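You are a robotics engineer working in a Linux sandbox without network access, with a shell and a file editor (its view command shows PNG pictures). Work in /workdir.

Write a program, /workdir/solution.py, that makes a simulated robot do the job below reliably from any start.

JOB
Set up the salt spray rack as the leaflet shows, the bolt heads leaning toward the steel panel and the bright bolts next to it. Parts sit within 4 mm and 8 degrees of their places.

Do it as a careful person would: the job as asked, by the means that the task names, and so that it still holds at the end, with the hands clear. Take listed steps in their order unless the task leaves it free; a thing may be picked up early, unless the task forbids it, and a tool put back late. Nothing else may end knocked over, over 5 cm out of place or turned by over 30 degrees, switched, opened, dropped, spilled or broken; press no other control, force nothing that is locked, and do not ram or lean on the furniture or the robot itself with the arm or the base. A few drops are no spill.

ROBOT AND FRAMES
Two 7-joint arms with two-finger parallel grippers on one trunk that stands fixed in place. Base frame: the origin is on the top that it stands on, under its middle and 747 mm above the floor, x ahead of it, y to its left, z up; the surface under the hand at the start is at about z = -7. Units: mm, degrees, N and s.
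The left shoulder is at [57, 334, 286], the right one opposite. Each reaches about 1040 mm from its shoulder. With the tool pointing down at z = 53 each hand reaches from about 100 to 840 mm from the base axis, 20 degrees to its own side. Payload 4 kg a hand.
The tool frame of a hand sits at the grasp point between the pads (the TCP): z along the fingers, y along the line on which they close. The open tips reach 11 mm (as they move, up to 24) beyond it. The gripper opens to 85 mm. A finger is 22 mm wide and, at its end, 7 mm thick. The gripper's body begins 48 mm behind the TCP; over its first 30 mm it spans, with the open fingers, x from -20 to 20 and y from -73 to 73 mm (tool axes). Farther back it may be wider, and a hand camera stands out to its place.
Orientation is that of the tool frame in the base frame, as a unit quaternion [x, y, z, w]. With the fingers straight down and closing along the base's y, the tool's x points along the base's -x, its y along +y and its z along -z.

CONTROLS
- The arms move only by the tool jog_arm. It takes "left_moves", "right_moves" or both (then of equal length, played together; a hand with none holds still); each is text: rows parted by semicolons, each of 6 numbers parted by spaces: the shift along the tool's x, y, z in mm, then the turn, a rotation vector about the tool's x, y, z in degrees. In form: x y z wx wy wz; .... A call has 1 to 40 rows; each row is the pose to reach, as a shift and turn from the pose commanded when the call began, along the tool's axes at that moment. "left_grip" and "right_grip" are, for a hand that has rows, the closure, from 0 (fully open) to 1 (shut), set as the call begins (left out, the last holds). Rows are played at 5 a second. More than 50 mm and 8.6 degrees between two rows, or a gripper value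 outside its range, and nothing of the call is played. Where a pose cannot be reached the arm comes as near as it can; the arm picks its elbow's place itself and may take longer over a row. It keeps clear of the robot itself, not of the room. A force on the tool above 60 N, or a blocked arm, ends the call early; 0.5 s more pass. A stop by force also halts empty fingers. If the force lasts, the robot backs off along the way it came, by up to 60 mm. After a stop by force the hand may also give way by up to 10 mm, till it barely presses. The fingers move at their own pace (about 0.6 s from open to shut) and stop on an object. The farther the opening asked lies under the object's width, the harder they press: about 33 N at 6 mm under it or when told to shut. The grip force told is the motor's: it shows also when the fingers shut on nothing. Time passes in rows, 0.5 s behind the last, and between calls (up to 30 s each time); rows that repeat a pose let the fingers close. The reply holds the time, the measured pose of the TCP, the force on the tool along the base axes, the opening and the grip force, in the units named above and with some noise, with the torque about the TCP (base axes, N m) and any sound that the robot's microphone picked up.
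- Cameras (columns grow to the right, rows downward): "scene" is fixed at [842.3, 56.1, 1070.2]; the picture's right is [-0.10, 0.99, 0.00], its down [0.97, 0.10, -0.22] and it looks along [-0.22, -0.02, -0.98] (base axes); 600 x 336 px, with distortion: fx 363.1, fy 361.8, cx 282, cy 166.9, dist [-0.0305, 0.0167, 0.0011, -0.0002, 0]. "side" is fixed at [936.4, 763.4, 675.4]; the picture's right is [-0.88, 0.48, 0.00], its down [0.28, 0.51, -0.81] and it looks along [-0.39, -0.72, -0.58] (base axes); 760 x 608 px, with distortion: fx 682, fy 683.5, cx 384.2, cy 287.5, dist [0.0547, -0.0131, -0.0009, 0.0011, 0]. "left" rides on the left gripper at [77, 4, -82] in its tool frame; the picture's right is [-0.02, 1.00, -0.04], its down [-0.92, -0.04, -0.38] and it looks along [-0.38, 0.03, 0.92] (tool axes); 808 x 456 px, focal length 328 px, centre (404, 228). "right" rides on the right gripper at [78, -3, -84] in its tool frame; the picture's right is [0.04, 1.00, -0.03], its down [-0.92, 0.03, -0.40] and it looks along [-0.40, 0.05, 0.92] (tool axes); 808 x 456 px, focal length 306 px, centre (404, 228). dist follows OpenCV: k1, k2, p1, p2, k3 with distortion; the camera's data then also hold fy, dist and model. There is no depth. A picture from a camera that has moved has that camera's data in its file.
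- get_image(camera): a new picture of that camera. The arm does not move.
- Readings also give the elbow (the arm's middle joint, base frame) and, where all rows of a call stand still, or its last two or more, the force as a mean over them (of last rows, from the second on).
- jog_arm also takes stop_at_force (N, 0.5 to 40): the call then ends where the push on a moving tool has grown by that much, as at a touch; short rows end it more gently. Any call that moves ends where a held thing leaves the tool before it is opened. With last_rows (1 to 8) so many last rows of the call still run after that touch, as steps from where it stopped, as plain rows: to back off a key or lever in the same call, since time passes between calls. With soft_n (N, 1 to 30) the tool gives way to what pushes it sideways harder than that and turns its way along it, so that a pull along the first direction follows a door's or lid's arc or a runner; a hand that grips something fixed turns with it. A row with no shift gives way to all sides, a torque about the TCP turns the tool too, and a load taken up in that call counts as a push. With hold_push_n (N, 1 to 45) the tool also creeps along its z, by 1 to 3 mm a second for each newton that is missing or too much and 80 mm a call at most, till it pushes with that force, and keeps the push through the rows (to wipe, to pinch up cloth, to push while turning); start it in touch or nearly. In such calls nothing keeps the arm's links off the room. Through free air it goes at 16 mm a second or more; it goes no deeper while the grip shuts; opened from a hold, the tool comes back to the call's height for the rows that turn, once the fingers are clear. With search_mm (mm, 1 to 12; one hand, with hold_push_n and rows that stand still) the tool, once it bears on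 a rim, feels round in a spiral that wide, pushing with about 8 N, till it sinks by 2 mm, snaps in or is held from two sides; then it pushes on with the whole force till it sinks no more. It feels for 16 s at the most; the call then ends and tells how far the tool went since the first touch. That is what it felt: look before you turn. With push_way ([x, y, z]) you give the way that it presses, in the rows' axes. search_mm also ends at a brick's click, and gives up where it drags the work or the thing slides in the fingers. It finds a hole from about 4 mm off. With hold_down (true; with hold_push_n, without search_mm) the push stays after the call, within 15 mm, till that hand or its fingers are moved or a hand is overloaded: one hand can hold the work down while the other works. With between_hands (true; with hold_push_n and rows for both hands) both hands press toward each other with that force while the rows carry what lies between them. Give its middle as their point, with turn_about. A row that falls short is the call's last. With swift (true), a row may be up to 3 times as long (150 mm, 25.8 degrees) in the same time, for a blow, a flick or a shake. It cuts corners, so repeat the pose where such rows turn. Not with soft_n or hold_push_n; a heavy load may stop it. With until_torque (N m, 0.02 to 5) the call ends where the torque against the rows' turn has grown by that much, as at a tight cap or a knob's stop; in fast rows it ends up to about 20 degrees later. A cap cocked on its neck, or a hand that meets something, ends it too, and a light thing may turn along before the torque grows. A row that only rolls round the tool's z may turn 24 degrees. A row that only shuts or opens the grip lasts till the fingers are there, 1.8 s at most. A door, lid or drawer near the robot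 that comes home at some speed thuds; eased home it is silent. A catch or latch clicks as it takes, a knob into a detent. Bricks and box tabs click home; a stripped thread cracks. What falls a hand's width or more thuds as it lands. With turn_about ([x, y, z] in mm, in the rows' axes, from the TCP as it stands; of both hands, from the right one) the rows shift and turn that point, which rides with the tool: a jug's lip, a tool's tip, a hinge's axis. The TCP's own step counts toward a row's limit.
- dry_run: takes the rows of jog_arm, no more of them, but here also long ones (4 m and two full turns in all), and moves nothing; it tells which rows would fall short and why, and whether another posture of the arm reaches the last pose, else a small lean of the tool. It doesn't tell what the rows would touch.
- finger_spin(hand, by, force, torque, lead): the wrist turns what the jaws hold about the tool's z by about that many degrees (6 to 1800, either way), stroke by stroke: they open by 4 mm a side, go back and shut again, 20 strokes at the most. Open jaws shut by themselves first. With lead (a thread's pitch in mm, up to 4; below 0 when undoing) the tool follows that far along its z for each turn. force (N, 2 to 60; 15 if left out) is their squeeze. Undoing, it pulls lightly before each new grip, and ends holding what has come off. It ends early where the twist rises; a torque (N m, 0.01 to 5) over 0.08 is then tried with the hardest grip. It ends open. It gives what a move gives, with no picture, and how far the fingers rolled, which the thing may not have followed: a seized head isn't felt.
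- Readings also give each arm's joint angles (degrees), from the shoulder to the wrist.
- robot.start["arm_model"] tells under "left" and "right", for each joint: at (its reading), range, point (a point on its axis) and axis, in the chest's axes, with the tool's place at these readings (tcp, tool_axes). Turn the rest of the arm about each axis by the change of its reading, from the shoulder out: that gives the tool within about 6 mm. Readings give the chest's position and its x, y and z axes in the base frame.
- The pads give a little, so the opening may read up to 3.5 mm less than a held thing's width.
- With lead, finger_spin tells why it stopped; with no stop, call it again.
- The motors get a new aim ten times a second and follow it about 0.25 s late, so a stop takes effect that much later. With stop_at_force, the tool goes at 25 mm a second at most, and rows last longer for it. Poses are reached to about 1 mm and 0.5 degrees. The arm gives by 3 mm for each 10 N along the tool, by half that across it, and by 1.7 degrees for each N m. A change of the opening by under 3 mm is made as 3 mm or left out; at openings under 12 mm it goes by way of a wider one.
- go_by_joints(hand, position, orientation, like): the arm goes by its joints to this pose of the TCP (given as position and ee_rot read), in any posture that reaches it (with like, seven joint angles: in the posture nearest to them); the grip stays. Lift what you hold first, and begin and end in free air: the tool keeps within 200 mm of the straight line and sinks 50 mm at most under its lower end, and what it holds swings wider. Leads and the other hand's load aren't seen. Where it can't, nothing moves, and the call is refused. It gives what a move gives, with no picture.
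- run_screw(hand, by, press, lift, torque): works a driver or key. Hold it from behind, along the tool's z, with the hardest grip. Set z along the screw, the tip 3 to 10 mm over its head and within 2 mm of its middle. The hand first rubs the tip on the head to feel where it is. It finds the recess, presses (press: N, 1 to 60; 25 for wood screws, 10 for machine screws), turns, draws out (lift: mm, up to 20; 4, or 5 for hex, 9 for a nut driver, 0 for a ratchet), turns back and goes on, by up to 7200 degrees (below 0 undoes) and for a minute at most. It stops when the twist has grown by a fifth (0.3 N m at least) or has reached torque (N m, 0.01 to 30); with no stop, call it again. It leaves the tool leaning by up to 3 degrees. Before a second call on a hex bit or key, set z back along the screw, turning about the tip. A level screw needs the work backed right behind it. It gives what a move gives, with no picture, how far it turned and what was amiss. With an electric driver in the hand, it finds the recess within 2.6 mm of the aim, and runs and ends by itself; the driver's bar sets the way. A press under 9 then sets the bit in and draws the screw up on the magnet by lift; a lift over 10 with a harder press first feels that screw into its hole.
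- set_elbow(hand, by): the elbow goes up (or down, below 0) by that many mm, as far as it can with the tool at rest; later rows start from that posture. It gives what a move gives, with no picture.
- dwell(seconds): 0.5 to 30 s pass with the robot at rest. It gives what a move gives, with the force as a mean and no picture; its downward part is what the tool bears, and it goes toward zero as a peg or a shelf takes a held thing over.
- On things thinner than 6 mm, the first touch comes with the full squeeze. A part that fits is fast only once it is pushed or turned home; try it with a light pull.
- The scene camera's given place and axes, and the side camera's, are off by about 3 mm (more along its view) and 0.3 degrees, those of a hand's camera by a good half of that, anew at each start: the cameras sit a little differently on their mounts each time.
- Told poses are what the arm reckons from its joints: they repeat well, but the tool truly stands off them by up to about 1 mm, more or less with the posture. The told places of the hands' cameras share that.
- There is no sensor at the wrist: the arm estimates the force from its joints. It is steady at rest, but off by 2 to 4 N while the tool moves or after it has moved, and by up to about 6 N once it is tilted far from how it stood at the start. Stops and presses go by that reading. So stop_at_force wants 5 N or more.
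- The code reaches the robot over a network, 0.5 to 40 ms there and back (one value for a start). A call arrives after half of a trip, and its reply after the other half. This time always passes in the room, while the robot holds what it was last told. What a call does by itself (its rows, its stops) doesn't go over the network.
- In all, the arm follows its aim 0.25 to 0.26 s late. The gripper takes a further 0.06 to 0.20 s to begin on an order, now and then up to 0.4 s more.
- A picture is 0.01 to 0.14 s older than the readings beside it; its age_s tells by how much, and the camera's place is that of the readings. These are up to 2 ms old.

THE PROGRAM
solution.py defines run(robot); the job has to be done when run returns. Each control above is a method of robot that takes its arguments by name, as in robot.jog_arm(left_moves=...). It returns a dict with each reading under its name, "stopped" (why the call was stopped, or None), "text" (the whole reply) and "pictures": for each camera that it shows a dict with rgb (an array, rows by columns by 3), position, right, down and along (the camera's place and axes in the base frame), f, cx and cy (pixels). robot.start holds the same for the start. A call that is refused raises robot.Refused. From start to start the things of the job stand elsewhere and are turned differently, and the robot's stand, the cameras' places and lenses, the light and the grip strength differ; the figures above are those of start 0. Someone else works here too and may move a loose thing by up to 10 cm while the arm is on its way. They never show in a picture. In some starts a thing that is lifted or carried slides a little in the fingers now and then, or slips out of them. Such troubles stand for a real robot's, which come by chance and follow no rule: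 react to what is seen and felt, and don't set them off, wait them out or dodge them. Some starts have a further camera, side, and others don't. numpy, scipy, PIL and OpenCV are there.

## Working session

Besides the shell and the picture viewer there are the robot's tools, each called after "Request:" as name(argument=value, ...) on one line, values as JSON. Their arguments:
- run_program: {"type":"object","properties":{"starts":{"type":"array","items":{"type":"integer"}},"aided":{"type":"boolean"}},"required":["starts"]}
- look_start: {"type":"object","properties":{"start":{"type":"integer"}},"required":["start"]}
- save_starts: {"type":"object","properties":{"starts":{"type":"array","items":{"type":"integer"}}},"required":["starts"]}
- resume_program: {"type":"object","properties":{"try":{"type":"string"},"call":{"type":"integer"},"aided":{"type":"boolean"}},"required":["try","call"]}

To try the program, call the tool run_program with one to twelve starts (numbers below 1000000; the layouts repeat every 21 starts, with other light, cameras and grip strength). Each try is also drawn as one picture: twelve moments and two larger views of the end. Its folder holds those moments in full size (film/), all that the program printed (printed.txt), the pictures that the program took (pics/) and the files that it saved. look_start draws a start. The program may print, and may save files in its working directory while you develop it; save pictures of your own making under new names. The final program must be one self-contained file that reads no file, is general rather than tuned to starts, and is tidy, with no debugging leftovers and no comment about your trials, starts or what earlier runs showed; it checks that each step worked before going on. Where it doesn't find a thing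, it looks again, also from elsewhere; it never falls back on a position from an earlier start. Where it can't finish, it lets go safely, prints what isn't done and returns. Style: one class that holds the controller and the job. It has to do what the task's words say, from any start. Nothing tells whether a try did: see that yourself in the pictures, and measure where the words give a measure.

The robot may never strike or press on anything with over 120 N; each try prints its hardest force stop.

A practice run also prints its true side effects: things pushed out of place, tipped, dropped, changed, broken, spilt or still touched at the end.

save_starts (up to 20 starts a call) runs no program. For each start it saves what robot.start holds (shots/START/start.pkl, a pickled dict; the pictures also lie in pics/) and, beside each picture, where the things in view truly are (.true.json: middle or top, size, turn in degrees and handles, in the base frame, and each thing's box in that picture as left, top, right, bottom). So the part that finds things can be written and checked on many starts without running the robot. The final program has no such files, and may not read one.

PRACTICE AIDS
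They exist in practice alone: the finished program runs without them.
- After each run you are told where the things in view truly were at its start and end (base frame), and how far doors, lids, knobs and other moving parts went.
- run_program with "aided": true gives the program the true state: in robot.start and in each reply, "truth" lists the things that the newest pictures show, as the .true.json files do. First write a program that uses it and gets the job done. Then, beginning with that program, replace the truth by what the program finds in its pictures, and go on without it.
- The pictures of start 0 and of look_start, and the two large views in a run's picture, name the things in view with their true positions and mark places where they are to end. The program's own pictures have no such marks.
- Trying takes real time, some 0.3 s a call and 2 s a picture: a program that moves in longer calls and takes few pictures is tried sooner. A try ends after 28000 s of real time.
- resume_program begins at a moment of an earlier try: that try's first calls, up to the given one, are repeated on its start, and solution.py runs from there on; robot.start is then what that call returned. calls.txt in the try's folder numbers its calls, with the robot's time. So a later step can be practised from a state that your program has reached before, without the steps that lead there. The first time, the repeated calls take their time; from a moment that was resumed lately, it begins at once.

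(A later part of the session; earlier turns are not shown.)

```bash
cd /workdir && sed -n 520,1030p solution.py
```

```text
    return step


def fit(bodies, pivot, slack, views, others=(), reaches=(6, 4, 3, 2, 2), start=(0,) * 6, locked=0.0):
    """The motion that lays the edges of bodies on those in the pictures.

    In the pivot's axes: slack is the doubt, start the first guess and locked a way that they shouldn't go.
    """
    gone = to_pose(start)
    for count, reach in enumerate(reaches):
        here = pivot @ gone
        if count % 2 == 0:
            carried = [(shape, here @ inverse(pivot) @ pose) for shape, pose in bodies]
            edges, back = [visible_edges(view, carried, others) for view in views], inverse(here)
        parts = []
        for view, (points, directions) in zip(views, edges):
            points = apply(here @ back, points)
            rates, offsets, weights = edge_pulls(view, points, directions @ (here @ back)[:3, :3].T, reach)
            parts.append((levers(points, rates, here), offsets, weights))
        step = robust_step(*map(np.concatenate, zip(*parts)), slack, to_step(gone), reach / 2, locked)
        gone = gone @ to_pose(step)
    hits = np.array([np.sum((w > 0) & (np.abs(o - r @ step) < 1.0)) for r, o, w in parts])
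    counts = np.array([view.share * len(points) for view, (points, _) in zip(views, edges)])
    motion = pivot @ gone @ inverse(pivot)
    return Record(motion=motion, pose=motion @ bodies[0][1], step=to_step(gone), hits=hits, counts=counts,
                  match=hits.sum() / (counts.sum() + 5))


def fit_slide(bodies, view, others):
    """Fits bodies that may have slid over the table, starting ever farther off till they match."""
    def merit(found):
        return found.match * (found.counts[0] > 100) - 0.015 * min(length(found.step[:2]), 8)

    pose, tries = bodies[0][1], []
    steps = [0, 7, -7, *range(18, 100, 12), *range(-18, -100, -12)]
    for start in sorted(product(steps, steps), key=length):
        tries.append(fit(bodies, pose, (15, 15, 0.5, 0.05, 0.05, 2), [view], others, (9, 7, 5, 3, 2, 2),
                         (*start, 0, 0, 0, 0)))
        best = max(tries, key=merit)
        if len(tries) >= 9 and best.match > 0.5:
            break
    return altered(best, motion=pose @ to_pose(best.step * (1, 1, 0, 0, 0, 1)) @ inverse(pose))


def fit_mount(mount, width, views):
    """Where a camera truly sits on its hand, from the open pads in its pictures."""
    views = [altered(view, pose=mount, clear=np.ones_like(view.clear)) for view in views]
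    marks, slack = pad_marks(width), (3, 3, 3, 0.03, 0.03, 0.03)
    tries = [fit([(marks, shift(*offset))], np.eye(4), slack, views, reaches=(5, 3, 2, 2))
             for offset in [(0, 0, 0), *product((-2, 2), repeat=3)]]
    return inverse(max(tries, key=lambda found: found.match).pose) @ mount


def adjust(kit, scale, mounts, views, reaches):
    """Fits the kit's pose and size, the cameras' mounts and the arms' small errors to all pictures at once."""
    names = sorted({view.camera for view in views})
    slack = [20] * 3 + [0.5, 0.5, 5] + [0.05]
    for name in names:
        slack += [0.2] * 3 + [0.25] * 3 if name in HANDS else [4] * 3 + [0.35] * 3
    first = len(slack)
    slack += ([0.55] * 3 + [0.04] * 3) * len(views)
    gone, model = np.zeros(len(slack)), union(ground_shape(), base_shape(), holders_shape())
    for reach in reaches:
        parts, bodies = [], [(finish(model, scale), kit)]
        for k, view in enumerate(views):
            points, directions = visible_edges(view, bodies)
            rates, offsets, weights = edge_pulls(view, points, directions, reach)
            rows = np.zeros((len(points), len(slack)))
            rows[:, :6] = levers(points, rates, kit)
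            rows[:, 6] = np.sum(rates * (points - kit[:3, 3]), axis=1)
            for column in (7 + 6 * names.index(view.camera), first + 6 * k):
                rows[:, column:column + 6] = -levers(points, rates, view.carrier)
            parts.append((rows, offsets, 0.3 * weights))
        step = robust_step(*map(np.concatenate, zip(*parts)), slack, gone, reach / 2)
        gone[7:] += step[7:]
        kit, scale = kit @ to_pose(step[:6]), scale * (1 + step[6])
        for name, change in zip(names, step[7:first].reshape(-1, 6)):
            mounts[name] = to_pose(change) @ mounts[name]
        for view, change in zip(views, step[first:].reshape(-1, 6)):
            view.carrier = view.carrier @ to_pose(change)
            view.pose = view.carrier @ mounts[view.camera]
    return kit, scale


def find_mat(views):
    """The kit's rough pose, from the green mat around the grey base."""
    pitch, size = 6.0, 181
    floor = np.stack(np.meshgrid(np.arange(-400, 1300, pitch), np.arange(-900, 900, pitch), [0], indexing="ij"), -1)
    floor, votes = floor[:, :, 0], 0
    for view in views:
        red, green, blue = np.moveaxis(np.log(view.rgb + 8), 2, 0)
        is_mat = (green - red > 0.13) & (green - blue > 0)
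        votes = votes + sample(((2.0 * is_mat - 1) * view.clear).astype(np.float32), project(view, floor))
    votes, best = np.tanh(votes), (-np.inf, None)
    for yaw in range(0, 360, 2):
        pattern = np.zeros((size, size), np.float32)
        for outline, value in ((rectangle(-110, 250, -450, 450), -1), (MAT, 1), (BASE, -1)):
            corners = apply(turn(z=yaw), level(outline, 0))[:, 1::-1] * USUAL_SCALE / pitch + size // 2
            cv2.fillConvexPoly(pattern, np.round(corners * 16).astype(np.int32), value, shift=4)
        scores = cv2.matchTemplate(votes, pattern, cv2.TM_CCORR) / np.abs(pattern).sum()
        i, j = np.unravel_index(scores.argmax(), scores.shape)
        if scores[i, j] > best[0]:
            best = scores[i, j], shift(*floor[i + size // 2, j + size // 2]) @ turn(z=yaw)
    return best[1]


# ---------------------------------------------------------------- what each kind of part is like

STEPS = {"plate": (1, -1), "bar": (-1, 1), "black bolt": (1, 0, -1), "bright bolt": (1, 0, -1), "panel": (0,),
         "tube": (1, -1), "funnel": (1, -1)}
UPRIGHT = [np.eye(4)]
ACROSS = turn(z=90) @ FINGERS_DOWN


def spins(step):
    return [turn(z=yaw) for yaw in range(0, 360, step)]


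def lying(*tilts, span=360, step=10):
    return [turn(z=yaw) @ tilt for tilt in tilts for yaw in range(0, span, step)]


def probes(colour, starts, ends, pitch):
    return [(colour, point) for point in lines(np.array(starts, float), np.array(ends, float), pitch).edges[:, :3]]


def resting(kind, rest):
    """A part turned as given, lying on the plane z = 0 with its middle over the origin."""
    return shift(*-apply(rest, kind.middle)[:2], -apply(rest, kind.shape.corners)[:, 2].min()) @ rest


def part_kinds(scale):
    """The kinds of parts at the kit's size.

    probes: points inside the part, with the colour seen there; homes: its holders on the mat;
    rests: the ways that it may be found standing or lying; lays: the ways that it may be set down on the mat;
    perches: further places to set it down on;
    alike: poses that colours can't tell apart; twins: turns that leave it the same;
    entry: how deep it goes into its seat; drop: how far above its seat it may be let go;
    taps: how far along its y it is tried at its seat; mirrors: faces whose colour tells nothing;
    wobble: how much it may shift and turn in the fingers, in the tool's axes.
    """
    def at(x=0.0, y=0.0, z=0.0):
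        return shift(x * scale, y * scale, z * scale)

    def grasps(spot, width, depths, pitches, cost=0.0, heel=0.0, plays=(12.0, 6.0)):
        """Tool poses with the tips a depth past a spot, pitched either way about the line on which they close."""
        tip = fingertip(width * scale)
        return [Record(tool=spot @ turn(y=pitch) @ shift(heel * np.sign(pitch), 0, depth - tip), width=width * scale,
                       plays=plays, cost=cost + min(abs(pitch) / 45, 1.3) ** 2 + 0.4 * rank)
                for pitch in sorted({*pitches, *(-pitch for pitch in pitches)}) for rank, depth in enumerate(depths)]

    def kind(name, shape, points, close_up=None, entry=0.0, **traits):
        shape = finish(shape, scale, pitch=8)
        usual = dict(homes=[], lays=[], perches=[], alike=UPRIGHT, twins=UPRIGHT, grasps=[], mirrors=[], taps=[0],
                     wobble=(4, 0.6, 4, 1.5, 7, 1))
        return Record(name=name, shape=shape, close_up=finish(close_up, scale) if close_up else shape,
                      probes=[(colour, point * scale) for colour, point in points], entry=entry * scale,
                      middle=(shape.low.min(axis=0) + shape.high.max(axis=0)) / 2, top=shape.high[:, 2].max() * Z,
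                      **{**usual, **traits})

    slope, toppling, slants, leaning = turn(y=SLOPE), turn(y=33), (0, 15, 30, 45), lying(turn(y=45), step=20)
    leaflet = kind(
        "leaflet", moved(leaflet_shape(), np.eye(4), 1 / scale),
        probes("white", *[[(x, y, 132 - 1.37 * x) for x in (85, 40, -20)] for y in (-225, 225)], 50),
        rests=[turn(z=yaw) for yaw in range(-16, 17, 2)])
    plate = kind(
        "plate", plate_shape(), probes("white", *[[(x, 0, z) for z in (20, 45, 68)] for x in (-60, 60)], 24),
        homes=[at(-5, y, 3) for y in (215, -215)], rests=lying(turn(x=90), turn(x=60)) + lying(np.eye(4), span=180),
        lays=lying(turn(x=90), step=45), twins=spins(180), entry=14, drop=1,
        grasps=grasps(at(z=78) @ FINGERS_DOWN, 12, [14], slants)
        + grasps(at(z=85) @ ACROSS, 45, [4], (40, 55), 2, -9.5, plays=[5.0])
        + grasps(at(z=85) @ ACROSS, 45, [4], [90], 2, plays=[5.0]))
    bar = kind(
        "bar", bar_shape(), probes("orange", [(0, -105, 0)], [(0, 105, 0)], 15),
        rests=lying(inverse(slope), span=180), twins=[np.eye(4), turn(y=180)],
        lays=lying(inverse(slope), span=180, step=15) + lying(toppling, step=15),
        perches=[at(165.1, y, z) @ spin @ tilt for y in (115, -115) for spin in spins(180)
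                 for z, tilt in ((16.6, np.eye(4)), (19.3, toppling))],
        alike=[slip @ slope @ spin @ inverse(slope) for spin in spins(180)
               for slip in (np.eye(4), at(y=48), at(y=-48), turn(y=25), turn(y=-25), turn(y=90))],
        entry=16, drop=2, wobble=(4, 0.8, 4, 5, 7, 1),
        grasps=[grasp for roll, width in ((0, 32), (10, 34), (20, 35), (-10, 34), (-20, 35), (-30, 35), (-38, 34))
                for spot in [turn(y=SLOPE + roll) @ spin @ ACROSS for spin in spins(180)]
                for grasp in grasps(spot, width, [8, 5, 2, 0, -2.2], (0, 10, 25), (roll / 25) ** 2)]
        + [grasp for y, roll, spin in product((58, -58), (0, -20), spins(180))
           for grasp in grasps(at(y=y) @ turn(y=SLOPE + roll) @ spin @ ACROSS, 32 - roll / 7, [5, 2], (0, 22, 45), 5)]
        + [grasp for spin in spins(180)
           for grasp in grasps(turn(y=SLOPE + 90) @ spin @ ACROSS, 13.3, [-5, -8], (0, 10, 25), 3)])
    bolts = [kind(
        name, bolt_shape(colour == "shiny"), probes(colour, [(0, 0, 0), (0, 0, 44)], [(0, 0, 44), (0, 0, 52)], 5),
        homes=[at(145.1, y + hole, 3) for y in (320, -320) for hole in (-42.3, 0, 42.3)],
        rests=UPRIGHT + lying(turn(y=86)) + leaning, lays=lying(turn(y=86), step=45), twins=spins(60),
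        entry=45, drop=16,
        alike=[flip @ spin for flip in (np.eye(4), at(z=52.6) @ turn(y=180)) for spin in spins(20)[:3]],
        mirrors=[finish(cone(10.5, 52.6, 10.5, 53.6), scale)],
        grasps=grasps(at(z=48.7) @ ACROSS, 18, [3.5], slants + (60,))
        + grasps(at(z=48.7) @ FINGERS_DOWN, 20.6, [5], (35, 50, 65, 86), 1, -7)
        + grasps(at(z=26.3) @ turn(z=90) @ turn(x=90), 52.6, [4, 2], (0, 1, 9), 3, -6, plays=[9.0])
        + [grasp for z, roll in product((30, 12), (ACROSS, FINGERS_DOWN))
           for grasp in grasps(at(z=z) @ roll, 11.5, [4], (61, 86, 111), 2, plays=(12.0, 5.0))])
        for name, colour in (("black bolt", "dark"), ("bright bolt", "shiny"))]
    panel = kind(
        "panel", panel_shape(), probes("white", *[[(0, y, z) for y in (-18, 18)] for z in (0, 80)], 16),
        homes=[at(*apply(PANEL_STAND, 6.4 * Z)) @ inverse(slope)], rests=lying(turn(y=80), turn(y=50)),
        twins=[flip @ spin for flip in (np.eye(4), at(z=80) @ turn(y=180)) for spin in spins(180)],
        entry=13.5, drop=1, taps=(0, 1, -1, 1.8, -1.8, 0.5, -0.5), wobble=(4, 0.2, 4, 0.2, 7, 0.2),
        grasps=grasps(at(z=70) @ ACROSS, 1.5, [12], slants))
    tube = kind(
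        "tube", tube_shape(), probes("shiny", level(polygon(9, 3), 0), level(polygon(9, 3), 100), 16),
        homes=[at(75, y) for y in (275, -275)], rests=UPRIGHT + lying(turn(y=90), span=180) + leaning,
        lays=UPRIGHT + lying(turn(y=90), step=45), twins=spins(15), entry=14, drop=2,
        grasps=grasps(at(z=84) @ ACROSS, 30, [10, 5], slants + (60, 75))
        + grasps(at(z=50) @ ACROSS, 30, [8, 4], (75, 90, 105, 120), 1))
    funnel = kind(
        "funnel", funnel_shape(), probes("red", [(0, 0, 2)], [(0, 0, 28)], 5)
        + probes("white", level(polygon(6, 6), 45), level(polygon(48, 6), 110), 35), hollow_funnel_shape(),
        homes=[at(0, y, 4.4) for y in (350, -350)], rests=UPRIGHT + lying(turn(y=70), turn(y=35)),
        lays=UPRIGHT + lying(turn(y=70), step=45), twins=spins(15), entry=15, drop=3, wobble=(4, 2, 4, 4, 7, 8),
        grasps=grasps(at(y=46.4, z=101.7) @ turn(x=-30.7) @ FINGERS_DOWN, 8, [17], (0, 20, 35), plays=[14.0])
        + grasps(at(z=20) @ ACROSS, 33.6, [7], (70, 85, 100), 2))
    return {each.name: each for each in (leaflet, plate, panel, funnel, bar, tube, *bolts)}


# ---------------------------------------------------------------- finding parts

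FAIR_MATCH, SURE_MATCH = 0.38, 0.5
SHAKES = 24


def suited(views, kind, pose):
    """The views as a part shows best: a lying bright bolt mirrors the ground, and only hue outlines it."""
    by_hue = kind.name == "bright bolt" and abs(pose[2, 2]) < 0.7
    return [altered(view, share=0.75, **view.hues) for view in views] if by_hue else views


def has_colour(view, rgb, colour):
    """How much pixels have a colour, measured against the grey of the base; white and shiny things are just pale."""
    red, blue, light = np.moveaxis(tint(rgb) - view.grey, -1, 0)
    pale = [(0.1 - np.abs(red + 0.02)) / 0.06, (0.15 - np.abs(blue + 0.05)) / 0.08, (light + 0.9) / 0.3]
    tests = {"white": pale, "shiny": pale,
             "dark": [(-0.8 - light - np.abs(red)) / 0.3],
             "orange": [(red - 0.36) / 0.1, (-0.35 - blue) / 0.2],
             "red": [(red - 0.5) / 0.15, (blue + 0.5) / 0.2]}
    return np.clip(np.min(tests[colour], axis=0) + 0.5, 0, 1).astype(np.float32)


def colour_match(kind, pose, views, others):
    """One if enough of a part's unhidden probes show the right colour; a clear tube needs fewest."""
    enough = 0.2 if kind.name == "tube" else 0.5
    points, votes = apply(pose, [point for _, point in kind.probes]), [0.8 * enough] * 2
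    others = others + [(face, pose) for face in kind.mirrors]
    for view in views:
        pixels = project(view, points)
        seen = (sample(view.clear, pixels) > 0) & ~hidden(points, view.pose[:3, 3], others)
        rgb = sample(view.rgb, pixels[seen])
        votes += list(np.max([has_colour(view, rgb, colour) for colour in dict(kind.probes)], axis=0))
    return min(np.mean(votes) / enough, 1)


def rubbed_out(image, view, points, directions):
    """A copy of an image that is zero along some edges."""
    strokes = np.stack([project(view, points + reach * directions) for reach in (-3, 3)], axis=1)
    return cv2.polylines(image.copy(), list(np.round(strokes * 16).astype(np.int32)), False, 0, 2, shift=4)


def unexplained(view, known):
    """A view in which the edges of known bodies don't count; it lists those of them that are plainly seen."""
    points, directions = visible_edges(view, known)
    _, offsets, strength = edge_offsets(view, points, directions, 2)
    return altered(view, clear=rubbed_out(view.clear, view, points, directions),
                   plain=points[(strength > 6) & (np.abs(offsets) < 0.8)])


def without_background(view, known, front):
    """A view in which the edges of known bodies can't be taken for those of a body in front of them."""
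    edges = visible_edges(altered(view, clear=view.clear * ~silhouette(view, [front], 2)), known)
    return altered(view, slopes=[rubbed_out(slope, view, *edges) for slope in view.slopes])


def colour_evidence(views, kind, base, things):
    """A function that tells how well the views agree that points have a colour which no known body explains."""
    maps = {}
    for k, view in enumerate(views):
        on_base, on_things = silhouette(view, base, 1), silhouette(view, things, 1)
        for colour in dict(kind.probes):
            seen, weight = has_colour(view, view.rgb, colour), view.clear * (1.0 if view.camera in HANDS else 0.4)
            if colour == "shiny":
                glints = np.hypot(*map(length, view.slopes)) * cv2.erode(view.clear, np.ones((3, 3)))
                busy = cv2.GaussianBlur(np.clip(glints / (view.faint + 4) - 0.5, 0, 1), (0, 0), 1.5) * 1.5
                seen = seen * np.where(on_base | on_things, np.minimum(busy, 1), 1)
            elif colour == "white":
                seen = seen * np.where(on_base, np.clip((tint(view.rgb) - view.grey)[..., 2] / 0.2 - 0.5, 0, 1), 1)
            weight = weight * np.where(on_things, {"white": 0, "shiny": 0.3}.get(colour, 0.5 * seen), 1)
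            maps[k, colour] = np.dstack([seen * weight, weight]).astype(np.float32)

    def evidence(colour, points):
        total = sum(sample(maps[k, colour], project(view, points)) for k, view in enumerate(views))
        return (total[..., 0] + 0.1) / (total[..., 1] + 0.5)
    return evidence


def likely_poses(kind, evidence, bench, kit):
    """Poses, the likeliest first, in which a part could rest on a grid of bench points."""
    pitch, layers = length(bench[1, 0, :2] - bench[0, 0, :2]), {}
    rests = [resting(kind, rest) for rest in kind.rests]
    scores = np.zeros((len(rests), *bench.shape[:2]), np.float32)
    for score, rest in zip(scores, rests):
        for colour, point in kind.probes:
            i, j, k = np.round(apply(rest, point) / (pitch, pitch, 6)).astype(int)
            if (colour, k) not in layers:
                layers[colour, k] = evidence(colour, bench + 6 * k * Z)
            score += np.roll(layers[colour, k], (-i, -j), axis=(0, 1)) / len(kind.probes)
    peaks = []
    for tilt in {round(rest[2, 2], 2) for rest in rests}:
        members = [k for k, rest in enumerate(rests) if round(rest[2, 2], 2) == tilt]
        best = scores[members].max(axis=0)
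        best -= 0.6 * cv2.GaussianBlur(best, (0, 0), 30 / pitch)
        for i, j in np.argwhere((best > 0.12) & (best == cv2.dilate(best, np.ones((7, 7))))):
            rest = rests[members[scores[members, i, j].argmax()]]
            peaks.append((best[i, j], placed(kit, bench[i, j]) @ rest))
    return [pose for _, pose in sorted(peaks, key=lambda peak: -peak[0])]


def best_views(kind, pose, views, others, count=6):
    points = apply(pose, [point for _, point in kind.probes])

    def worth(view):
        seen = (sample(view.clear, project(view, points)) > 0) & ~hidden(points, view.pose[:3, 3], others)
        return seen.mean() * view.focal / length(points.mean(axis=0) - view.pose[:3, 3])
    return sorted(views, key=worth, reverse=True)[:count]


def fit_loose(kind, pose, views, others, shakes=0):
    """Fits a part that lies about at a pose: in its look-alike poses, then from random poses round the best."""
    def fit_from(start, reaches, shake=(0,) * 6):
        pivot = shift(*apply(start, kind.middle))
        doubt = 6, 6, 4, 7, 7, 8
        found = fit([(kind.shape, start)], pivot, doubt, suited(views, kind, start), others, reaches, shake)
        covered = sum(hidden(view.plain, view.pose[:3, 3], [(kind.shape, found.pose)], -1).sum() for view in views)
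        found.quality = found.hits.sum() / (found.counts.sum() + 2 * covered + 25)
        found.quality *= colour_match(kind, found.pose, views, others)
        return found

    def best_of(tries):
        return max(tries, key=lambda each: each.quality)

    views, chance = best_views(kind, pose, views, others), np.random.default_rng(0)
    best = best_of(fit_from(pose @ alike, (9, 7, 5, 3)) for alike in kind.alike)
    for count in range(shakes):
        shake = chance.normal(size=6) * (7, 7, 4, 10, 10, 12) * chance.uniform(0.3, 1.5)
        best = best_of([best, fit_from(best.pose @ kind.alike[count % len(kind.alike)], (10, 8, 5, 3, 2), shake)])
    return fit_from(best.pose, (4, 3, 2, 2))


def openness(pose, scale, view):
    """Positive if a tube's top is shaded from side to side like the inside of a wall; a closed end is even."""
    x, y, _ = apply(inverse(pose), view.pose[:3, 3])
    face = pose @ turn(z=np.degrees(np.arctan2(y, x)))
    chords = np.array([[(share * np.sqrt(12.6 ** 2 - side ** 2), side, 99.6) for share in np.linspace(-0.8, 0.6, 11)]
                       for side in range(-12, 13)])
    light = np.median(np.log(sample(view.rgb, project(view, apply(face, scale * chords))) + 4).mean(axis=2), axis=1)
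    return np.minimum(np.abs(light - np.median(light)), 0.1).mean() - 0.04


def apart(kind, a, b):
    """How far, at most, a point of a part lies from itself in another pose."""
    return length(apply(a, kind.shape.corners) - apply(b, kind.shape.corners)).max()


def fit_held(kind, pose, pads, views, others):
    """Fits a part that is pinched between the pads; the farther it has slid, the better it has to match."""
    # A single camera can hardly tell a slide along its line of sight.
    sight = unit(apply(pose, kind.middle) - views[0].pose[:3, 3]) @ pads[:3, :3]
    locked = np.r_[6 * sight, 0, 0, 0] * (len(views) == 1)

    def fit_from(slide, slack, reaches):
        found = fit([(kind.close_up, pose)], pads, slack, views, others, reaches, slide, locked)
        found.slid = apart(kind, pose, found.pose)
        found.merit = found.match - 0.04 * np.sqrt(found.slid)
        return found

    best = fit_from(np.zeros(6), (0.6, 0.4, 0.6, 0.5, 1, 0.5), (4, 3, 2, 2))
    slides = [(x, 0, z, 0, pitch, 0) for x in (0, -6, 6) for z in (0, -7, 7) for pitch in (0, -11, 11)]
    slides += [sign * size * row for size in (1.5, 3) for row in np.diag(kind.wobble)[3:] for sign in (1, -1)]
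    slides += [(0, 0, 0, 0, pitch, 0) for pitch in (-50, -35, 35, 50)]
    for slide in sorted(slides, key=length):
        found = fit_from(slide, kind.wobble, (14, 10, 7, 5, 3, 2, 2))
        if found.merit > best.merit and found.hits.sum() > best.hits.sum() + 3:
            best = found
        if best.match > 0.68:
            break
    return best


# ---------------------------------------------------------------- the arms' reach and paths

UPPER_ARM, FOREARM, WRIST_TO_TCP = 421.0, 314.5, 309.5
ROW_SHIFT, ROW_TURN = 42.0, 8.0
LOOK_BACK, LOOK_CLOSE = 70.0, 30.0
PARKED_JOINTS = [-30.0, 9.0, 0.0, 93.0, 0.0, 79.0, 110.0]


def shoulder(hand):
    return np.array([57.0, 334.0 * SIDE[hand], 286.0])


def parking(hand):
    return tool_pose([380, 520 * SIDE[hand], 330], np.zeros(3), 100 * SIDE[hand])


def posture(hand, tool):
    """The arm with its elbow up: the span from shoulder to wrist, and the wrist's bend and roll."""
    wrist = tool[:3, 3] - WRIST_TO_TCP * tool[:3, 2]
    span, way = length(wrist - shoulder(hand)), unit(wrist - shoulder(hand))
    along = np.clip((UPPER_ARM ** 2 - FOREARM ** 2 + span ** 2) / (2 * span), 0, UPPER_ARM - 0.1)
    elbow = shoulder(hand) + along * way + np.sqrt(UPPER_ARM ** 2 - along ** 2) * unit(Z - way * way[2])
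    x, y, z = unit(wrist - elbow) @ tool[:3, :3]
    return Record(span=span, bend=np.degrees(np.arccos(z)), roll=SIDE[hand] * np.degrees(np.arctan2(-y, x)),
                  elbow=elbow, wrist=wrist)


def arm_body(hand, tool):
    """The upper arm and the forearm as a body in the base frame."""
    arm = posture(hand, tool)
    limbs = [moved(cone(55, -30, 55, length(end - arm.elbow) + 30), shift(*arm.elbow) @ turn(*swing(Z, end - arm.elbow)))
             for end in (shoulder(hand), arm.wrist)]
    return finish(union(*limbs)), np.eye(4)


def joint_loads(hand, tool):
    """How near the elbow, the wrist's bend and its roll are to their ends: zero if far, one if there."""
    arm = posture(hand, tool)
    return np.maximum([max((arm.span - 660) / 68, (360 - arm.span) / 95),
                       max((arm.bend - 96) / 17, (40 - arm.bend) / 22), (abs(arm.roll) - 110) / 48], 0)


def strain(hand, tool):
    loads = joint_loads(hand, tool)
    return np.sum(loads ** 2) if loads.max() <= 1 else np.inf


def eased(hand, tool, limit=0.85):
    """The pose with its lean changed as little as the arm needs to reach it."""
    outward = (tool[:3, 3] - shoulder(hand)) * (1, 1, 0)
    relief = swing(tool[:3, 2], unit(outward) * np.clip((length(outward) - 480) / 300, -0.4, 1.2) - Z)
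    poses = [placed(turn(*share * relief) @ tool, tool[:3, 3]) for share in np.linspace(0, 1, 16)]
    return min(poses, key=lambda pose: max(*joint_loads(hand, pose)[:2], limit))


def line(start, goal, pace=ROW_SHIFT):
    """Poses along a straight move."""
    step = to_step(inverse(start) @ goal)
    count = int(max(length(step[:3]) / pace, length(step[3:]) / ROW_TURN)) + 1
    return [start @ to_pose(step * k / count) for k in range(1, count + 1)]


def lines_through(start, poses, pace=ROW_SHIFT):
    return [pose for a, b in zip([start] + poses, poses) for pose in line(a, b, pace)]


def sweep(hand, start, goal, roll):
    """Poses along a move that swings round the shoulder and turns the wrist, now at roll, the way that it can go."""
    (lean0, yaw0), (lean1, yaw1) = lean_and_yaw(start), lean_and_yaw(goal)
    ends = [complex(*(pose[:2, 3] - shoulder(hand)[:2])) for pose in (start, goal)]
    bearing = np.angle(ends[1] / ends[0])
    wanted = np.degrees(bearing) - SIDE[hand] * (posture(hand, goal).roll - roll)
    spin = yaw1 - yaw0 + 360 * np.round((wanted - yaw1 + yaw0) / 360)
    rise, stretch = goal[2, 3] - start[2, 3], abs(ends[1]) - abs(ends[0])
    way = length([bearing * max(abs(ends[0]), abs(ends[1])), stretch, rise])
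    count = int(max(way / ROW_SHIFT, (abs(spin) + length(lean1 - lean0)) / ROW_TURN)) + 1
    path = []
    for t in np.arange(1, count + 1) / count:
        spot = (abs(ends[0]) + t * stretch) * np.exp(1j * (np.angle(ends[0]) + t * bearing))
        position = np.r_[shoulder(hand)[:2] + (spot.real, spot.imag), start[2, 3] + t * rise]
        path.append(tool_pose(position, lean0 + t * (lean1 - lean0), yaw0 + t * spin))
    return path


def room(hand, tools, width, bodies, limit):
    """The least clearance, up to a limit, that the gripper and the forearm have at any of the poses."""
    shape = gripper(round(width))
    points = np.vstack([apply(tool, shape.skin) for tool in tools])
    gaps = distances(points, bodies, limit + 20) - np.tile(shape.margin, len(tools))
    arms = [posture(hand, tool) for tool in tools]
    forearm = np.vstack([np.linspace(arm.wrist, arm.elbow, 8) for arm in arms])
    return min(gaps.min(), distances(forearm, bodies, limit + 75).min() - 75, limit)


def clears(hand, tools, bodies, gap):
    """Whether the open hand keeps a gap to bodies at all the poses."""
    return room(hand, tools, FULL_WIDTH, bodies, gap) >= gap


def effort(hand, tool):
    """The arm's strain at a grasp and on the way there and away."""
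    if tool[2, 2] > -0.2 or strain(hand, tool) == np.inf:
        return np.inf
    return max(strain(hand, pose) for pose in (tool, tool @ shift(z=-LOOK_CLOSE), shift(z=35) @ tool))


def finger_room(hand, tool, width, play, bodies):
    """The clearance at a grasp, with the fingers opened by the play and shut, and on the way there and away."""
    gap = room(hand, [tool], width + play, bodies, 8)
    if gap > 0:
        gap = min(gap, room(hand, [tool, shift(z=30) @ tool, shift(z=60) @ tool], width, bodies, 8),
                  room(hand, [tool @ shift(z=-back) for back in (20, 45, LOOK_BACK)], width + play, bodies, 8))
    return gap


def way_out(pose):
```

```bash
cd /workdir && sed -n 1030,1490p solution.py
```

```text
def way_out(pose):
    """A standing part leaves its place along its own axis, a lying one straight up."""
    return pose[:3, 2] if pose[2, 2] > 0.9 else Z


# ---------------------------------------------------------------- the robot at work

TOUCH = 8.0
SLIDE = 1.8
SHOVE = 30.0
MAX_SETBACKS, MAX_KNOCKS = 12, 3


class RackBuilder:
    """Drives the arms, keeps a model of the bench up to date and puts the rack together."""

    def __init__(self, robot):
        self.robot = robot
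        self.state = dict(robot.start)
        self.aim = {hand: self.reading(hand) for hand in HANDS}
        self.aim_checks = {hand: 1 for hand in HANDS}
        self.true_to_told = {hand: np.eye(4) for hand in HANDS}
        self.fixed_cameras = [name for name in robot.start["pictures"] if name not in HANDS]
        self.brackets, self.mounts, self.greys = {}, {}, {}
        self.kit, self.base_on_kit, self.scale = np.eye(4), np.eye(4), USUAL_SCALE
        self.fixtures, self.keep_out = [], []
        self.posts = [(robot_posts(), np.eye(4))]
        self.kinds, self.parts = {}, []
        self.load, self.errand = None, []
        self.last_seen = []
        self.setbacks, self.knocks = Counter(), 0

    # ------------------------------------------------------------ moving

    def reading(self, hand):
        pose = shift(*self.state[hand + "_position"])
        pose[:3, :3] = Rotation.from_quat(self.state[hand + "_ee_rot"]).as_matrix()
        return pose

    def opening(self, hand):
        return float(np.clip(self.state[hand + "_grip_width"], 0, FULL_WIDTH))

    def roll(self, hand):
        return self.state[hand + "_joint angles"][6]

    def tool(self, hand):
        return inverse(self.true_to_told[hand]) @ self.aim[hand]

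    def jog(self, hand, goals, **options):
        """One call that moves a hand through poses as the arm tells them; true if it got there."""
        rows = [to_step(inverse(self.aim[hand]) @ goal) for goal in goals]
        options[hand + "_moves"] = "; ".join(" ".join(f"{value:.3f}" for value in row) for row in rows)
        try:
            self.state.update(self.robot.jog_arm(**options))
        except self.robot.Refused:
            return False
        miss = to_step(inverse(goals[-1]) @ self.reading(hand))
        arrived = not self.state["stopped"] and length(miss[:3]) < 5 and length(miss[3:]) < 2.5
        # Rows count from the commanded pose, which the readings give only on average and in free air.
        known = arrived and "hold_push_n" not in options
        self.aim_checks[hand] = min(self.aim_checks[hand] + 1, 6) if known else 1
        share = 0 if known and "stop_at_force" in options else 1 / self.aim_checks[hand]
        self.aim[hand] = goals[-1] @ to_pose(share * miss)
        return arrived

    def play(self, hand, path, width=None, **options):
        if width is not None:
            options[hand + "_grip"] = float(np.clip(1 - width / FULL_WIDTH, 0, 1))
        path = lines_through(self.aim[hand], [self.true_to_told[hand] @ pose for pose in path], ROW_SHIFT + 4)
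        return all(self.jog(hand, path[first:first + 20], **options) for first in range(0, len(path), 20))

    def move(self, hand, goal, pace=ROW_SHIFT, **options):
        return self.play(hand, line(self.tool(hand), goal, pace) + [goal], **options)

    def set_opening(self, hand, width):
        self.play(hand, [self.tool(hand)] * 3, width)

    def holds(self, hand):
        return self.load is not None and self.load.hand == hand

    def hand_body(self, hand):
        return gripper(round(self.opening(hand))), self.tool(hand)

    def bodies(self, without=()):
        """Everything known on the bench, as shapes with their poses: first the ground, the base and the holders."""
        absent = {*map(id, without), id(self.load and self.load.part)}
        parts = [(part.kind.shape, part.pose) for part in self.parts if id(part) not in absent]
        return self.fixtures + self.posts + self.keep_out + parts

    def route(self, hand, goal, width):
        """Up, across at the lowest height that clears everything, and down."""
        start, bodies = self.tool(hand), self.bodies()
        known = self.parts and not any(map(self.missing, STEPS)) and min(map(self.floor_under, (start, goal))) >= 0
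        if length((goal - start)[:2, 3]) > 80 and (self.knocks or not known):
            bodies.append(blanket(100 + 80 * self.knocks))
        routes = []
        for height in np.arange(min(start[2, 3], goal[2, 3], 400), 460, 15):
            ends = [shift(z=max(height - pose[2, 3], 0)) @ pose for pose in (start, goal)]
            across = [eased(hand, pose) for pose in ends[:1] + sweep(hand, *ends, self.roll(hand))]
            fine = lines_through(across[0], across, 25)
            gap = room(hand, fine, max(width or 0, self.opening(hand)), bodies, 20)
            if self.holds(hand):
                carried = np.vstack([apply(tool @ self.load.grip, self.load.part.kind.shape.skin) for tool in fine])
                gap = min(gap, distances(carried, bodies, 20).min())
            routes.append((gap, ends, across))
            if gap >= 20:
                break
        _, ends, across = max(routes, key=lambda route: route[0])
        return [eased(hand, pose) for pose in line(start, ends[0], 25) + across[1:] + line(ends[1], goal, 25)] + [goal]

    def travel(self, hand, goal, width=None):
        """Takes a hand to a pose, once the other is out of the way unless that one holds a part."""
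        if not self.holds(OTHER[hand]):
            self.park(OTHER[hand])
        return self.reach(hand, goal, width)

    def reach(self, hand, goal, width=None):
        """Follows a route; an arm that falls short tries again from a better posture."""
        for attempt in range(3):
            if attempt == 2:
                self.unwind(hand)
            elif attempt or not self.load:
                self.raise_elbow(hand)
            if self.play(hand, self.route(hand, goal, width), width):
                return True
            if self.state["stopped"]:
                self.knocks += not self.holds(hand) or self.still_holding()
            if self.state["stopped"] or "other arm" in self.state["text"]:
                return False
        return False

    def repose(self, control, hand, **arguments):
        try:
            self.state.update(control(hand=hand, **arguments))
        except self.robot.Refused:
            return
        self.aim[hand], self.aim_checks[hand] = self.reading(hand), 1

    def raise_elbow(self, hand):
        """The plans count on the elbow being on top, but it sinks as the wrist rolls."""
        sag = posture(hand, self.reading(hand)).elbow[2] - self.state[hand + "_elbow"][2]
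        if sag > 15:
            self.repose(self.robot.set_elbow, hand, by=float(sag))

    def unwind(self, hand):
        """Frees an arm that is caught at its joints' ends by going, high up, to its parking posture."""
        if self.move(hand, eased(hand, placed(self.tool(hand), [*self.tool(hand)[:2, 3], 380])), stop_at_force=20) \
                or self.tool(hand)[2, 3] > 320:
            goal = parking(hand)
            self.repose(self.robot.go_by_joints, hand, position=goal[:3, 3].tolist(),
                        orientation=Rotation.from_matrix(goal[:3, :3]).as_quat().tolist(), like=PARKED_JOINTS)

    def park(self, hand):
        if length((self.tool(hand) - parking(hand))[:3, 3]) > 30:
            self.reach(hand, parking(hand))

    # ------------------------------------------------------------ seeing

    def take_view(self, camera, picture=None):
        view = make_view(picture or self.robot.get_image(camera=camera)["pictures"][camera])
        if camera not in self.brackets:
            self.brackets[camera] = inverse(self.reading(camera)) @ view.pose if camera in HANDS else np.eye(4)
            self.mounts[camera], self.greys[camera] = self.brackets[camera], tint(np.full(3, 140.0))
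        view.camera, view.grey, view.told = camera, self.greys[camera], view.pose @ inverse(self.brackets[camera])
        view.carrier, view.pose = view.told, view.told @ self.mounts[camera]
        hands = [self.hand_body(hand) for hand in HANDS if hand != camera and not self.holds(hand)]
        if camera in HANDS:
            hands.append((gripper(round(self.opening(camera))).fingers, view.carrier))
        view.clear[silhouette(view, hands, 3)] = 0
        return view

    def look(self, hand):
        """A picture from a hand, with the arm's small error taken out by the kit's own edges."""
        def arm_error():
            return fit(self.fixtures, view.told, [1.2] * 3 + [0.05] * 3, [view], others, (7, 5, 3, 2, 2))

        view = self.take_view(hand)
        others = self.bodies()[len(self.fixtures):] + [self.hand_body(OTHER[hand])]
        if self.load:
            others.append((self.load.part.kind.shape, self.tool(self.load.hand) @ self.load.grip))
        if self.parts:
            self.follow_base(view, others)
        found = arm_error()
        doubtful = found.counts.sum() > 150 and (found.match < 0.68 or length(found.step[:3]) > SLIDE)
        if self.parts and doubtful and self.follow_kit(view, others, found.match - 0.02):
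            found = arm_error()
        self.true_to_told[hand] = found.motion
        view.carrier = inverse(found.motion) @ view.told
        view.pose = view.carrier @ self.mounts[hand]
        return view

    def go_to_see(self, target, earlier=(), hands=HANDS, distance=300, side=Z):
        """Points a hand's camera at a place, from about a side but not as in earlier views; gives that hand."""
        options, bodies = [], self.bodies()
        holder = [body for hand in HANDS if self.holds(hand)
                  for body in (self.hand_body(hand), arm_body(hand, self.tool(hand)))]
        for tilt, bearing, back in product((8, 20, 32, 45, 58), range(0, 360, 30), (0, 60)):
            ray = (turn(z=bearing) @ turn(y=tilt))[:3, 2]
            eye = target + (distance + back) * ray
            novelty = min([angle(ray, view.pose[:3, 3] - target) for view in earlier], default=90)
            poor = max(38 - novelty, 0) / 10 + (angle(ray, side) / 45) ** 2 + back / 80
            poor += 3 * hidden([target + 60 * ray], eye, bodies + holder, 5)[0]
            for hand, yaw in product(hands, range(0, 360, 30)):
                tool = turn(z=yaw) @ FINGERS_DOWN
                tool = turn(*swing(tool[:3, :3] @ GAZE, -ray)) @ tool
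                tool = placed(tool, eye - tool[:3, :3] @ self.mounts[hand][:3, 3])
                way = to_step(inverse(self.tool(hand)) @ tool)
                options.append((poor + strain(hand, tool) + length(way[:3]) / 1000 + length(way[3:]) / 300, hand, tool))
        for cost, hand, tool in sorted(options, key=lambda option: option[0]):
            if cost < np.inf and clears(hand, [tool], bodies, 25) and clears(hand, [tool], holder, 60):
                if clears(hand, sweep(hand, self.tool(hand), tool, self.roll(hand))[::2], holder, 25):
                    return hand if self.travel(hand, tool, FULL_WIDTH) else None
        return None

    def views_of(self, target, count=2, hands=HANDS, **manner):
        views = []
        for _ in range(count):
            hand = self.go_to_see(target, views, hands, **manner) or self.go_to_see(target, views, **manner)
            views += [self.look(hand)] if hand else []
        return views

    # ------------------------------------------------------------ finding the kit

    def on_base(self, pose):
        """A pose on the rack's base at its nominal size, in the robot's frame."""
        return self.kit @ self.base_on_kit @ placed(pose, pose[:3, 3] * self.scale)

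    def spot(self, x, y, z=20.0):
        return apply(self.kit, np.multiply((x, y, z), self.scale))

    def floor_under(self, pose):
        return floor_level(*(inverse(self.kit) @ pose)[:2, 3] / self.scale)

    def place_kit(self, kit, scale):
        self.kit, self.scale = kit, scale
        self.fixtures = [(finish(ground_shape(), scale), kit), (finish(base_shape(), scale), kit @ self.base_on_kit),
                         (finish(holders_shape(), scale), kit)]

    def carry_along(self, motion, floor):
        """Moves the parts, and the places that a hand is bound for, that are over a floor which has slid."""
        for rider in self.parts + self.errand:
            if self.floor_under(rider.pose) >= floor:
                rider.pose = motion @ rider.pose

    def follow_base(self, view, others):
        """Checks whether the base has slid on the mat."""
        ground, base, holders = self.fixtures
        mat = fit([ground, holders], view.told, [3] * 3 + [0.1] * 3, [view], others + [base], (7, 5, 3, 2, 2))
        view, others = altered(view, pose=inverse(mat.motion) @ view.pose), others + [holders]
        unmoved = fit([base], base[1], [0.01] * 6, [view], others, [2])
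        if min(mat.counts[0], unmoved.counts[0]) > 100 and unmoved.match < 0.6 < mat.match:
            found = fit_slide([base], view, others)
            if found.match > max(unmoved.match + 0.2, 0.6) and length(found.step * (1, 1, 0, 0, 0, 2)) > SLIDE:
                self.carry_along(found.motion, BASE_LEVEL)
                self.base_on_kit = inverse(self.kit) @ found.motion @ base[1]
                self.place_kit(self.kit, self.scale)

    def follow_kit(self, view, others, to_beat):
        """Checks whether the mat has slid on the table; true if so."""
        found = fit_slide(self.fixtures, view, others)
        if found.match < max(to_beat, 0.6) or length((found.motion @ view.told - view.told)[:3, 3]) < SLIDE:
            return False
        self.carry_along(found.motion, 0)
        self.place_kit(found.motion @ self.kit, self.scale)
        return True

    def calibrate(self, views, reaches):
        """Fits the kit and the cameras to pictures; true if the kit's edges are then where they belong."""
        for hand in HANDS:
            self.mounts[hand] = fit_mount(self.brackets[hand], self.state[hand + "_grip_width"],
                                          [view for view in views if view.camera == hand])
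        self.mounts.update({camera: np.eye(4) for camera in self.fixed_cameras})
        for view in views:
            view.carrier, view.pose = view.told, view.told @ self.mounts[view.camera]
        self.place_kit(*adjust(self.kit, self.scale, self.mounts, views, reaches))
        match = fit(self.fixtures, self.kit, [0.1] * 6, views, reaches=[2]).match
        return match > 0.3

    def balance_colours(self, views):
        base = np.array([self.spot(x, y, BASE_LEVEL) for x in range(-60, 80, 6) for y in range(-140, 141, 6)])
        for camera in {view.camera for view in views}:
            seen = [sample(view.rgb, pixels)[sample(view.clear, pixels) > 0]
                    for view in views if view.camera == camera for pixels in [project(view, base)]]
            if sum(map(len, seen)):
                self.greys[camera][:] = np.median(tint(np.vstack(seen)), axis=0)

    def find_kit(self):
        """Finds the kit and gives pictures of the whole bench, or none if the kit isn't seen."""
        views = [self.take_view(camera, picture) for camera, picture in self.robot.start["pictures"].items()]
        for ahead in (450, 300, 600):
            self.kit, self.scale = find_mat(views), USUAL_SCALE
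            if self.calibrate(views, (14, 12, 10, 8, 6, 4, 3, 2)):
                self.keep_out = [(finish(leaflet_space()), self.kit)]
                for hand, (x, y, count) in product(HANDS, ((60, 70, 1), (170, 300, 2), (-30, 370, 2))):
                    views += self.views_of(self.spot(x, y * SIDE[hand]), count, [hand])
                if self.calibrate(views, (8, 6, 4, 3, 2, 2)):
                    self.balance_colours(views)
                    return views
            self.keep_out = [blanket(270)]
            for hand in HANDS:
                views += self.views_of(np.array([ahead, 200 * SIDE[hand], 0]), 1, [hand], distance=450)
        return []

    # ------------------------------------------------------------ finding the parts

    def bench(self):
        """A grid of points on whatever a part could lie on."""
        x, y = np.meshgrid(np.arange(-400, 340, 4), np.arange(-660, 660, 4), indexing="ij")
        return apply(self.kit, np.dstack([x, y, floor_level(x, y)]) * self.scale)

    def is_real(self, kind, found, known):
        """Whether a fit is good enough, lies inside nothing but a holder or a seat, and isn't the leaflet's print."""
        core = apply(found.pose, [point for _, point in kind.probes])
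        held = any(length((found.pose - place)[:3, 3]) < 8 and angle(found.pose[:3, 2], place[:3, 2]) < 15
                   for place in self.places_for(kind))
        decoys = self.posts + [(part.kind.shape, part.pose) for part in self.parts if part.kind.name == "leaflet"]
        free = np.mean(distances(core, known, 9) < -1) < 0.2 and np.median(distances(core, decoys, 10)) >= 10
        return found.quality > FAIR_MATCH and (held or free)

    def places_for(self, kind):
        seats = [self.seat_pose(*seat) for seat in self.open_seats() if seat[0] == kind.name]
        return seats + [self.kit @ home for home in kind.homes]

    def detect(self, kind, count, views):
        """Fits of up to so many parts of a kind, besides those already known."""
        known, found = self.bodies(), []
        views = [unexplained(view, known) for view in views]
        core = np.array([point for _, point in kind.probes])

        def starts():
            yield from [(place, 0) for place in self.places_for(kind)]
            poses = likely_poses(kind, colour_evidence(views, kind, known[1:2], known[2:]), self.bench(), self.kit)
            if kind.name == "leaflet":
                poses = [pose for pose in poses if length(pose[:3, 3] - self.spot(-250, 0)) < 220]
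            yield from [(pose, 0) for pose in poses[:7 + 3 * count]]
            yield from [(each.pose, SHAKES) for each in sorted(tried, key=lambda each: -each.quality)[:count + 2]]
            yield from [(pose, SHAKES) for pose in poses[:count + 1]]

        tried = []
        for start, shakes in starts():
            result = fit_loose(kind, start, views, known, shakes)
            tried.append(result)
            rivals = [np.mean(distances(apply(result.pose, core), [(kind.shape, each.pose)], 9) < 3) > 0.2
                      for each in found]
            to_beat = max([each.quality for each, rival in zip(found, rivals) if rival], default=0)
            if result.quality > to_beat and self.is_real(kind, result, known):
                found = [each for each, rival in zip(found, rivals) if not rival] + [result]
            if sum(each.quality > SURE_MATCH for each in found) >= count:
                break
        return [each.pose for each in sorted(found, key=lambda each: -each.quality)[:count]]

    def missing(self, name):
        return len(STEPS.get(name, [0])) - sum(part.kind.name == name for part in self.parts)

    def find_parts(self, views):
        """Adds the missing parts that the views show, and gives those of them that lie about."""
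        strays = []
        for name, kind in self.kinds.items():
            for pose in self.detect(kind, self.missing(name), views) if self.missing(name) else ():
                part = Record(kind=kind, pose=pose, seat=None, failures=[], mouth_known=False)
                self.parts.append(part)
                if name in STEPS and not self.claim_seat(part):
                    strays.append(part)
        return strays

    def confirm(self, part):
        """Takes a close look at a part that was found lying about, and gives the views."""
        kind, known = part.kind, self.bodies(without=[part])
        views = self.views_of(apply(part.pose, kind.middle), distance=200)
        found = views and fit_loose(kind, part.pose, [unexplained(view, known) for view in views], known, SHAKES)
        if found and self.is_real(kind, found, known):
            part.pose = found.pose
            self.claim_seat(part)
        else:
            self.forget(part)
        return views

    def settled(self, kind, pose):
        """The pose put exactly on the floor or in the holder where it nearly rests, if it does."""
        local = inverse(self.kit) @ pose
        up = max((twin[:3, :3] @ rest[2, :3] for rest in kind.rests for twin in kind.twins), key=local[2, :3].dot)
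        tilt, pivot = swing(local[:3, :3] @ up, Z), apply(local, kind.top if up[2] > 0.99 else kind.middle)
        local = shift(*pivot) @ turn(*tilt) @ shift(*-pivot) @ local
        floors = [home[2, 3] for home in kind.homes if length((home - local)[:2, 3]) < 5 and up[2] > 0.99]
        floors.append(floor_level(*pivot[:2] / self.scale) * self.scale)
        rise = floors[0] - apply(local, kind.shape.corners)[:, 2].min()
        if length(tilt) < (10 if up[2] > 0.99 else 2.5) and abs(rise) < 3.5:
            return self.kit @ shift(z=rise) @ local
        return None

    def follow(self, part, views):
        """Refines a part's pose from close views; false if it isn't where it was or hasn't its colour."""
        kind, others = part.kind, self.bodies(without=[part])
        pose, slack = self.settled(kind, part.pose), (2, 2, 0.2, 0.15, 0.15, 6)
        if pose is None:
            pose, slack = part.pose, (2, 2, 1, 2, 2, 6)
        views = suited(views, kind, pose)
        found = fit([(kind.close_up, pose)], shift(*apply(pose, kind.middle)), slack, views, others, (7, 5, 3, 2, 2))
        colour = colour_match(kind, found.pose, views, others) if len(views) > 1 else 1
        if found.hits[-1] < FAIR_MATCH * found.counts[-1] or found.match < FAIR_MATCH or colour < 0.5:
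            return False
        part.pose = found.pose
        return True

    def forget(self, part):
        self.parts = [each for each in self.parts if each is not part]

    def lose(self, part):
        """Forgets where a part is, and notes where to look for it."""
        self.forget(part)
        self.last_seen.append(apply(part.pose, part.kind.middle) * (1, 1, 0) + 40 * Z)

    def review(self, views):
        """Gives up every part that the views show clearly not to be where it was."""
        for part in [part for part in self.parts if part.kind.name in STEPS]:
            kind, others = part.kind, self.bodies(without=[part])
            middle = apply(part.pose, kind.middle)
            near = [view for view in suited(views, kind, part.pose) if length(view.pose[:3, 3] - middle) < 400]
            if near:
                found = fit([(kind.shape, part.pose)], shift(*middle), (2, 2, 1, 2, 2, 6), near, others, (4, 3, 2))
                if found.counts.sum() > 40 and found.match < 0.27:
                    self.lose(part)

    def search(self, spots, name=None):
        """Looks at places, one after the other, till the parts of a kind (or all) are found."""
        views, close_ups = [], []
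        for spot in spots:
            fresh = self.views_of(spot)
            self.review(fresh)
            views = views[-6:] + fresh
            overviews = [self.take_view(camera) for camera in self.fixed_cameras]
            for _ in range(2 if fresh else 0):
                strays = self.find_parts(views + overviews + close_ups)
                close_ups = (close_ups + [view for part in strays for view in self.confirm(part)])[-6:]
                if not strays:
                    break
            if not any(self.missing(each) for each in ([name] if name else STEPS)):
                break
        self.last_seen = []

    def search_bench(self, name=None):
        places = ((-20, 40), (190, 100), (60, 260), (190, 420), (-20, 520), (-150, 330))
        self.search([self.spot(x, y * SIDE[hand]) for hand in HANDS for x, y in places], name)

    def find_mouth(self, tube):
        """Looks into both ends of a lying tube and turns its pose so that the open one is its top."""
        flips = np.eye(4), shift(*tube.kind.top) @ turn(y=180)
        views = [self.views_of(apply(end, tube.kind.top), 1, distance=170, side=end[:3, 2] + 0.3 * Z)
                 for end in (tube.pose @ flip for flip in flips)]
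        if any(views) and self.follow(tube, sum(views, [])):
            scores = [sum(openness(tube.pose @ flip, self.scale, view) for view in seen)
                      for flip, seen in zip(flips, views)]
            tube.pose, tube.mouth_known = tube.pose @ flips[np.argmax(scores)], True
        else:
            self.lose(tube)

    # ------------------------------------------------------------ choosing a grasp

    def best_way(self, hand, grasp, poses, bodies, drop):
        """The easiest of some equivalent poses of a part for a grasp, and how far short of it the hand must stay."""
        best = None
```

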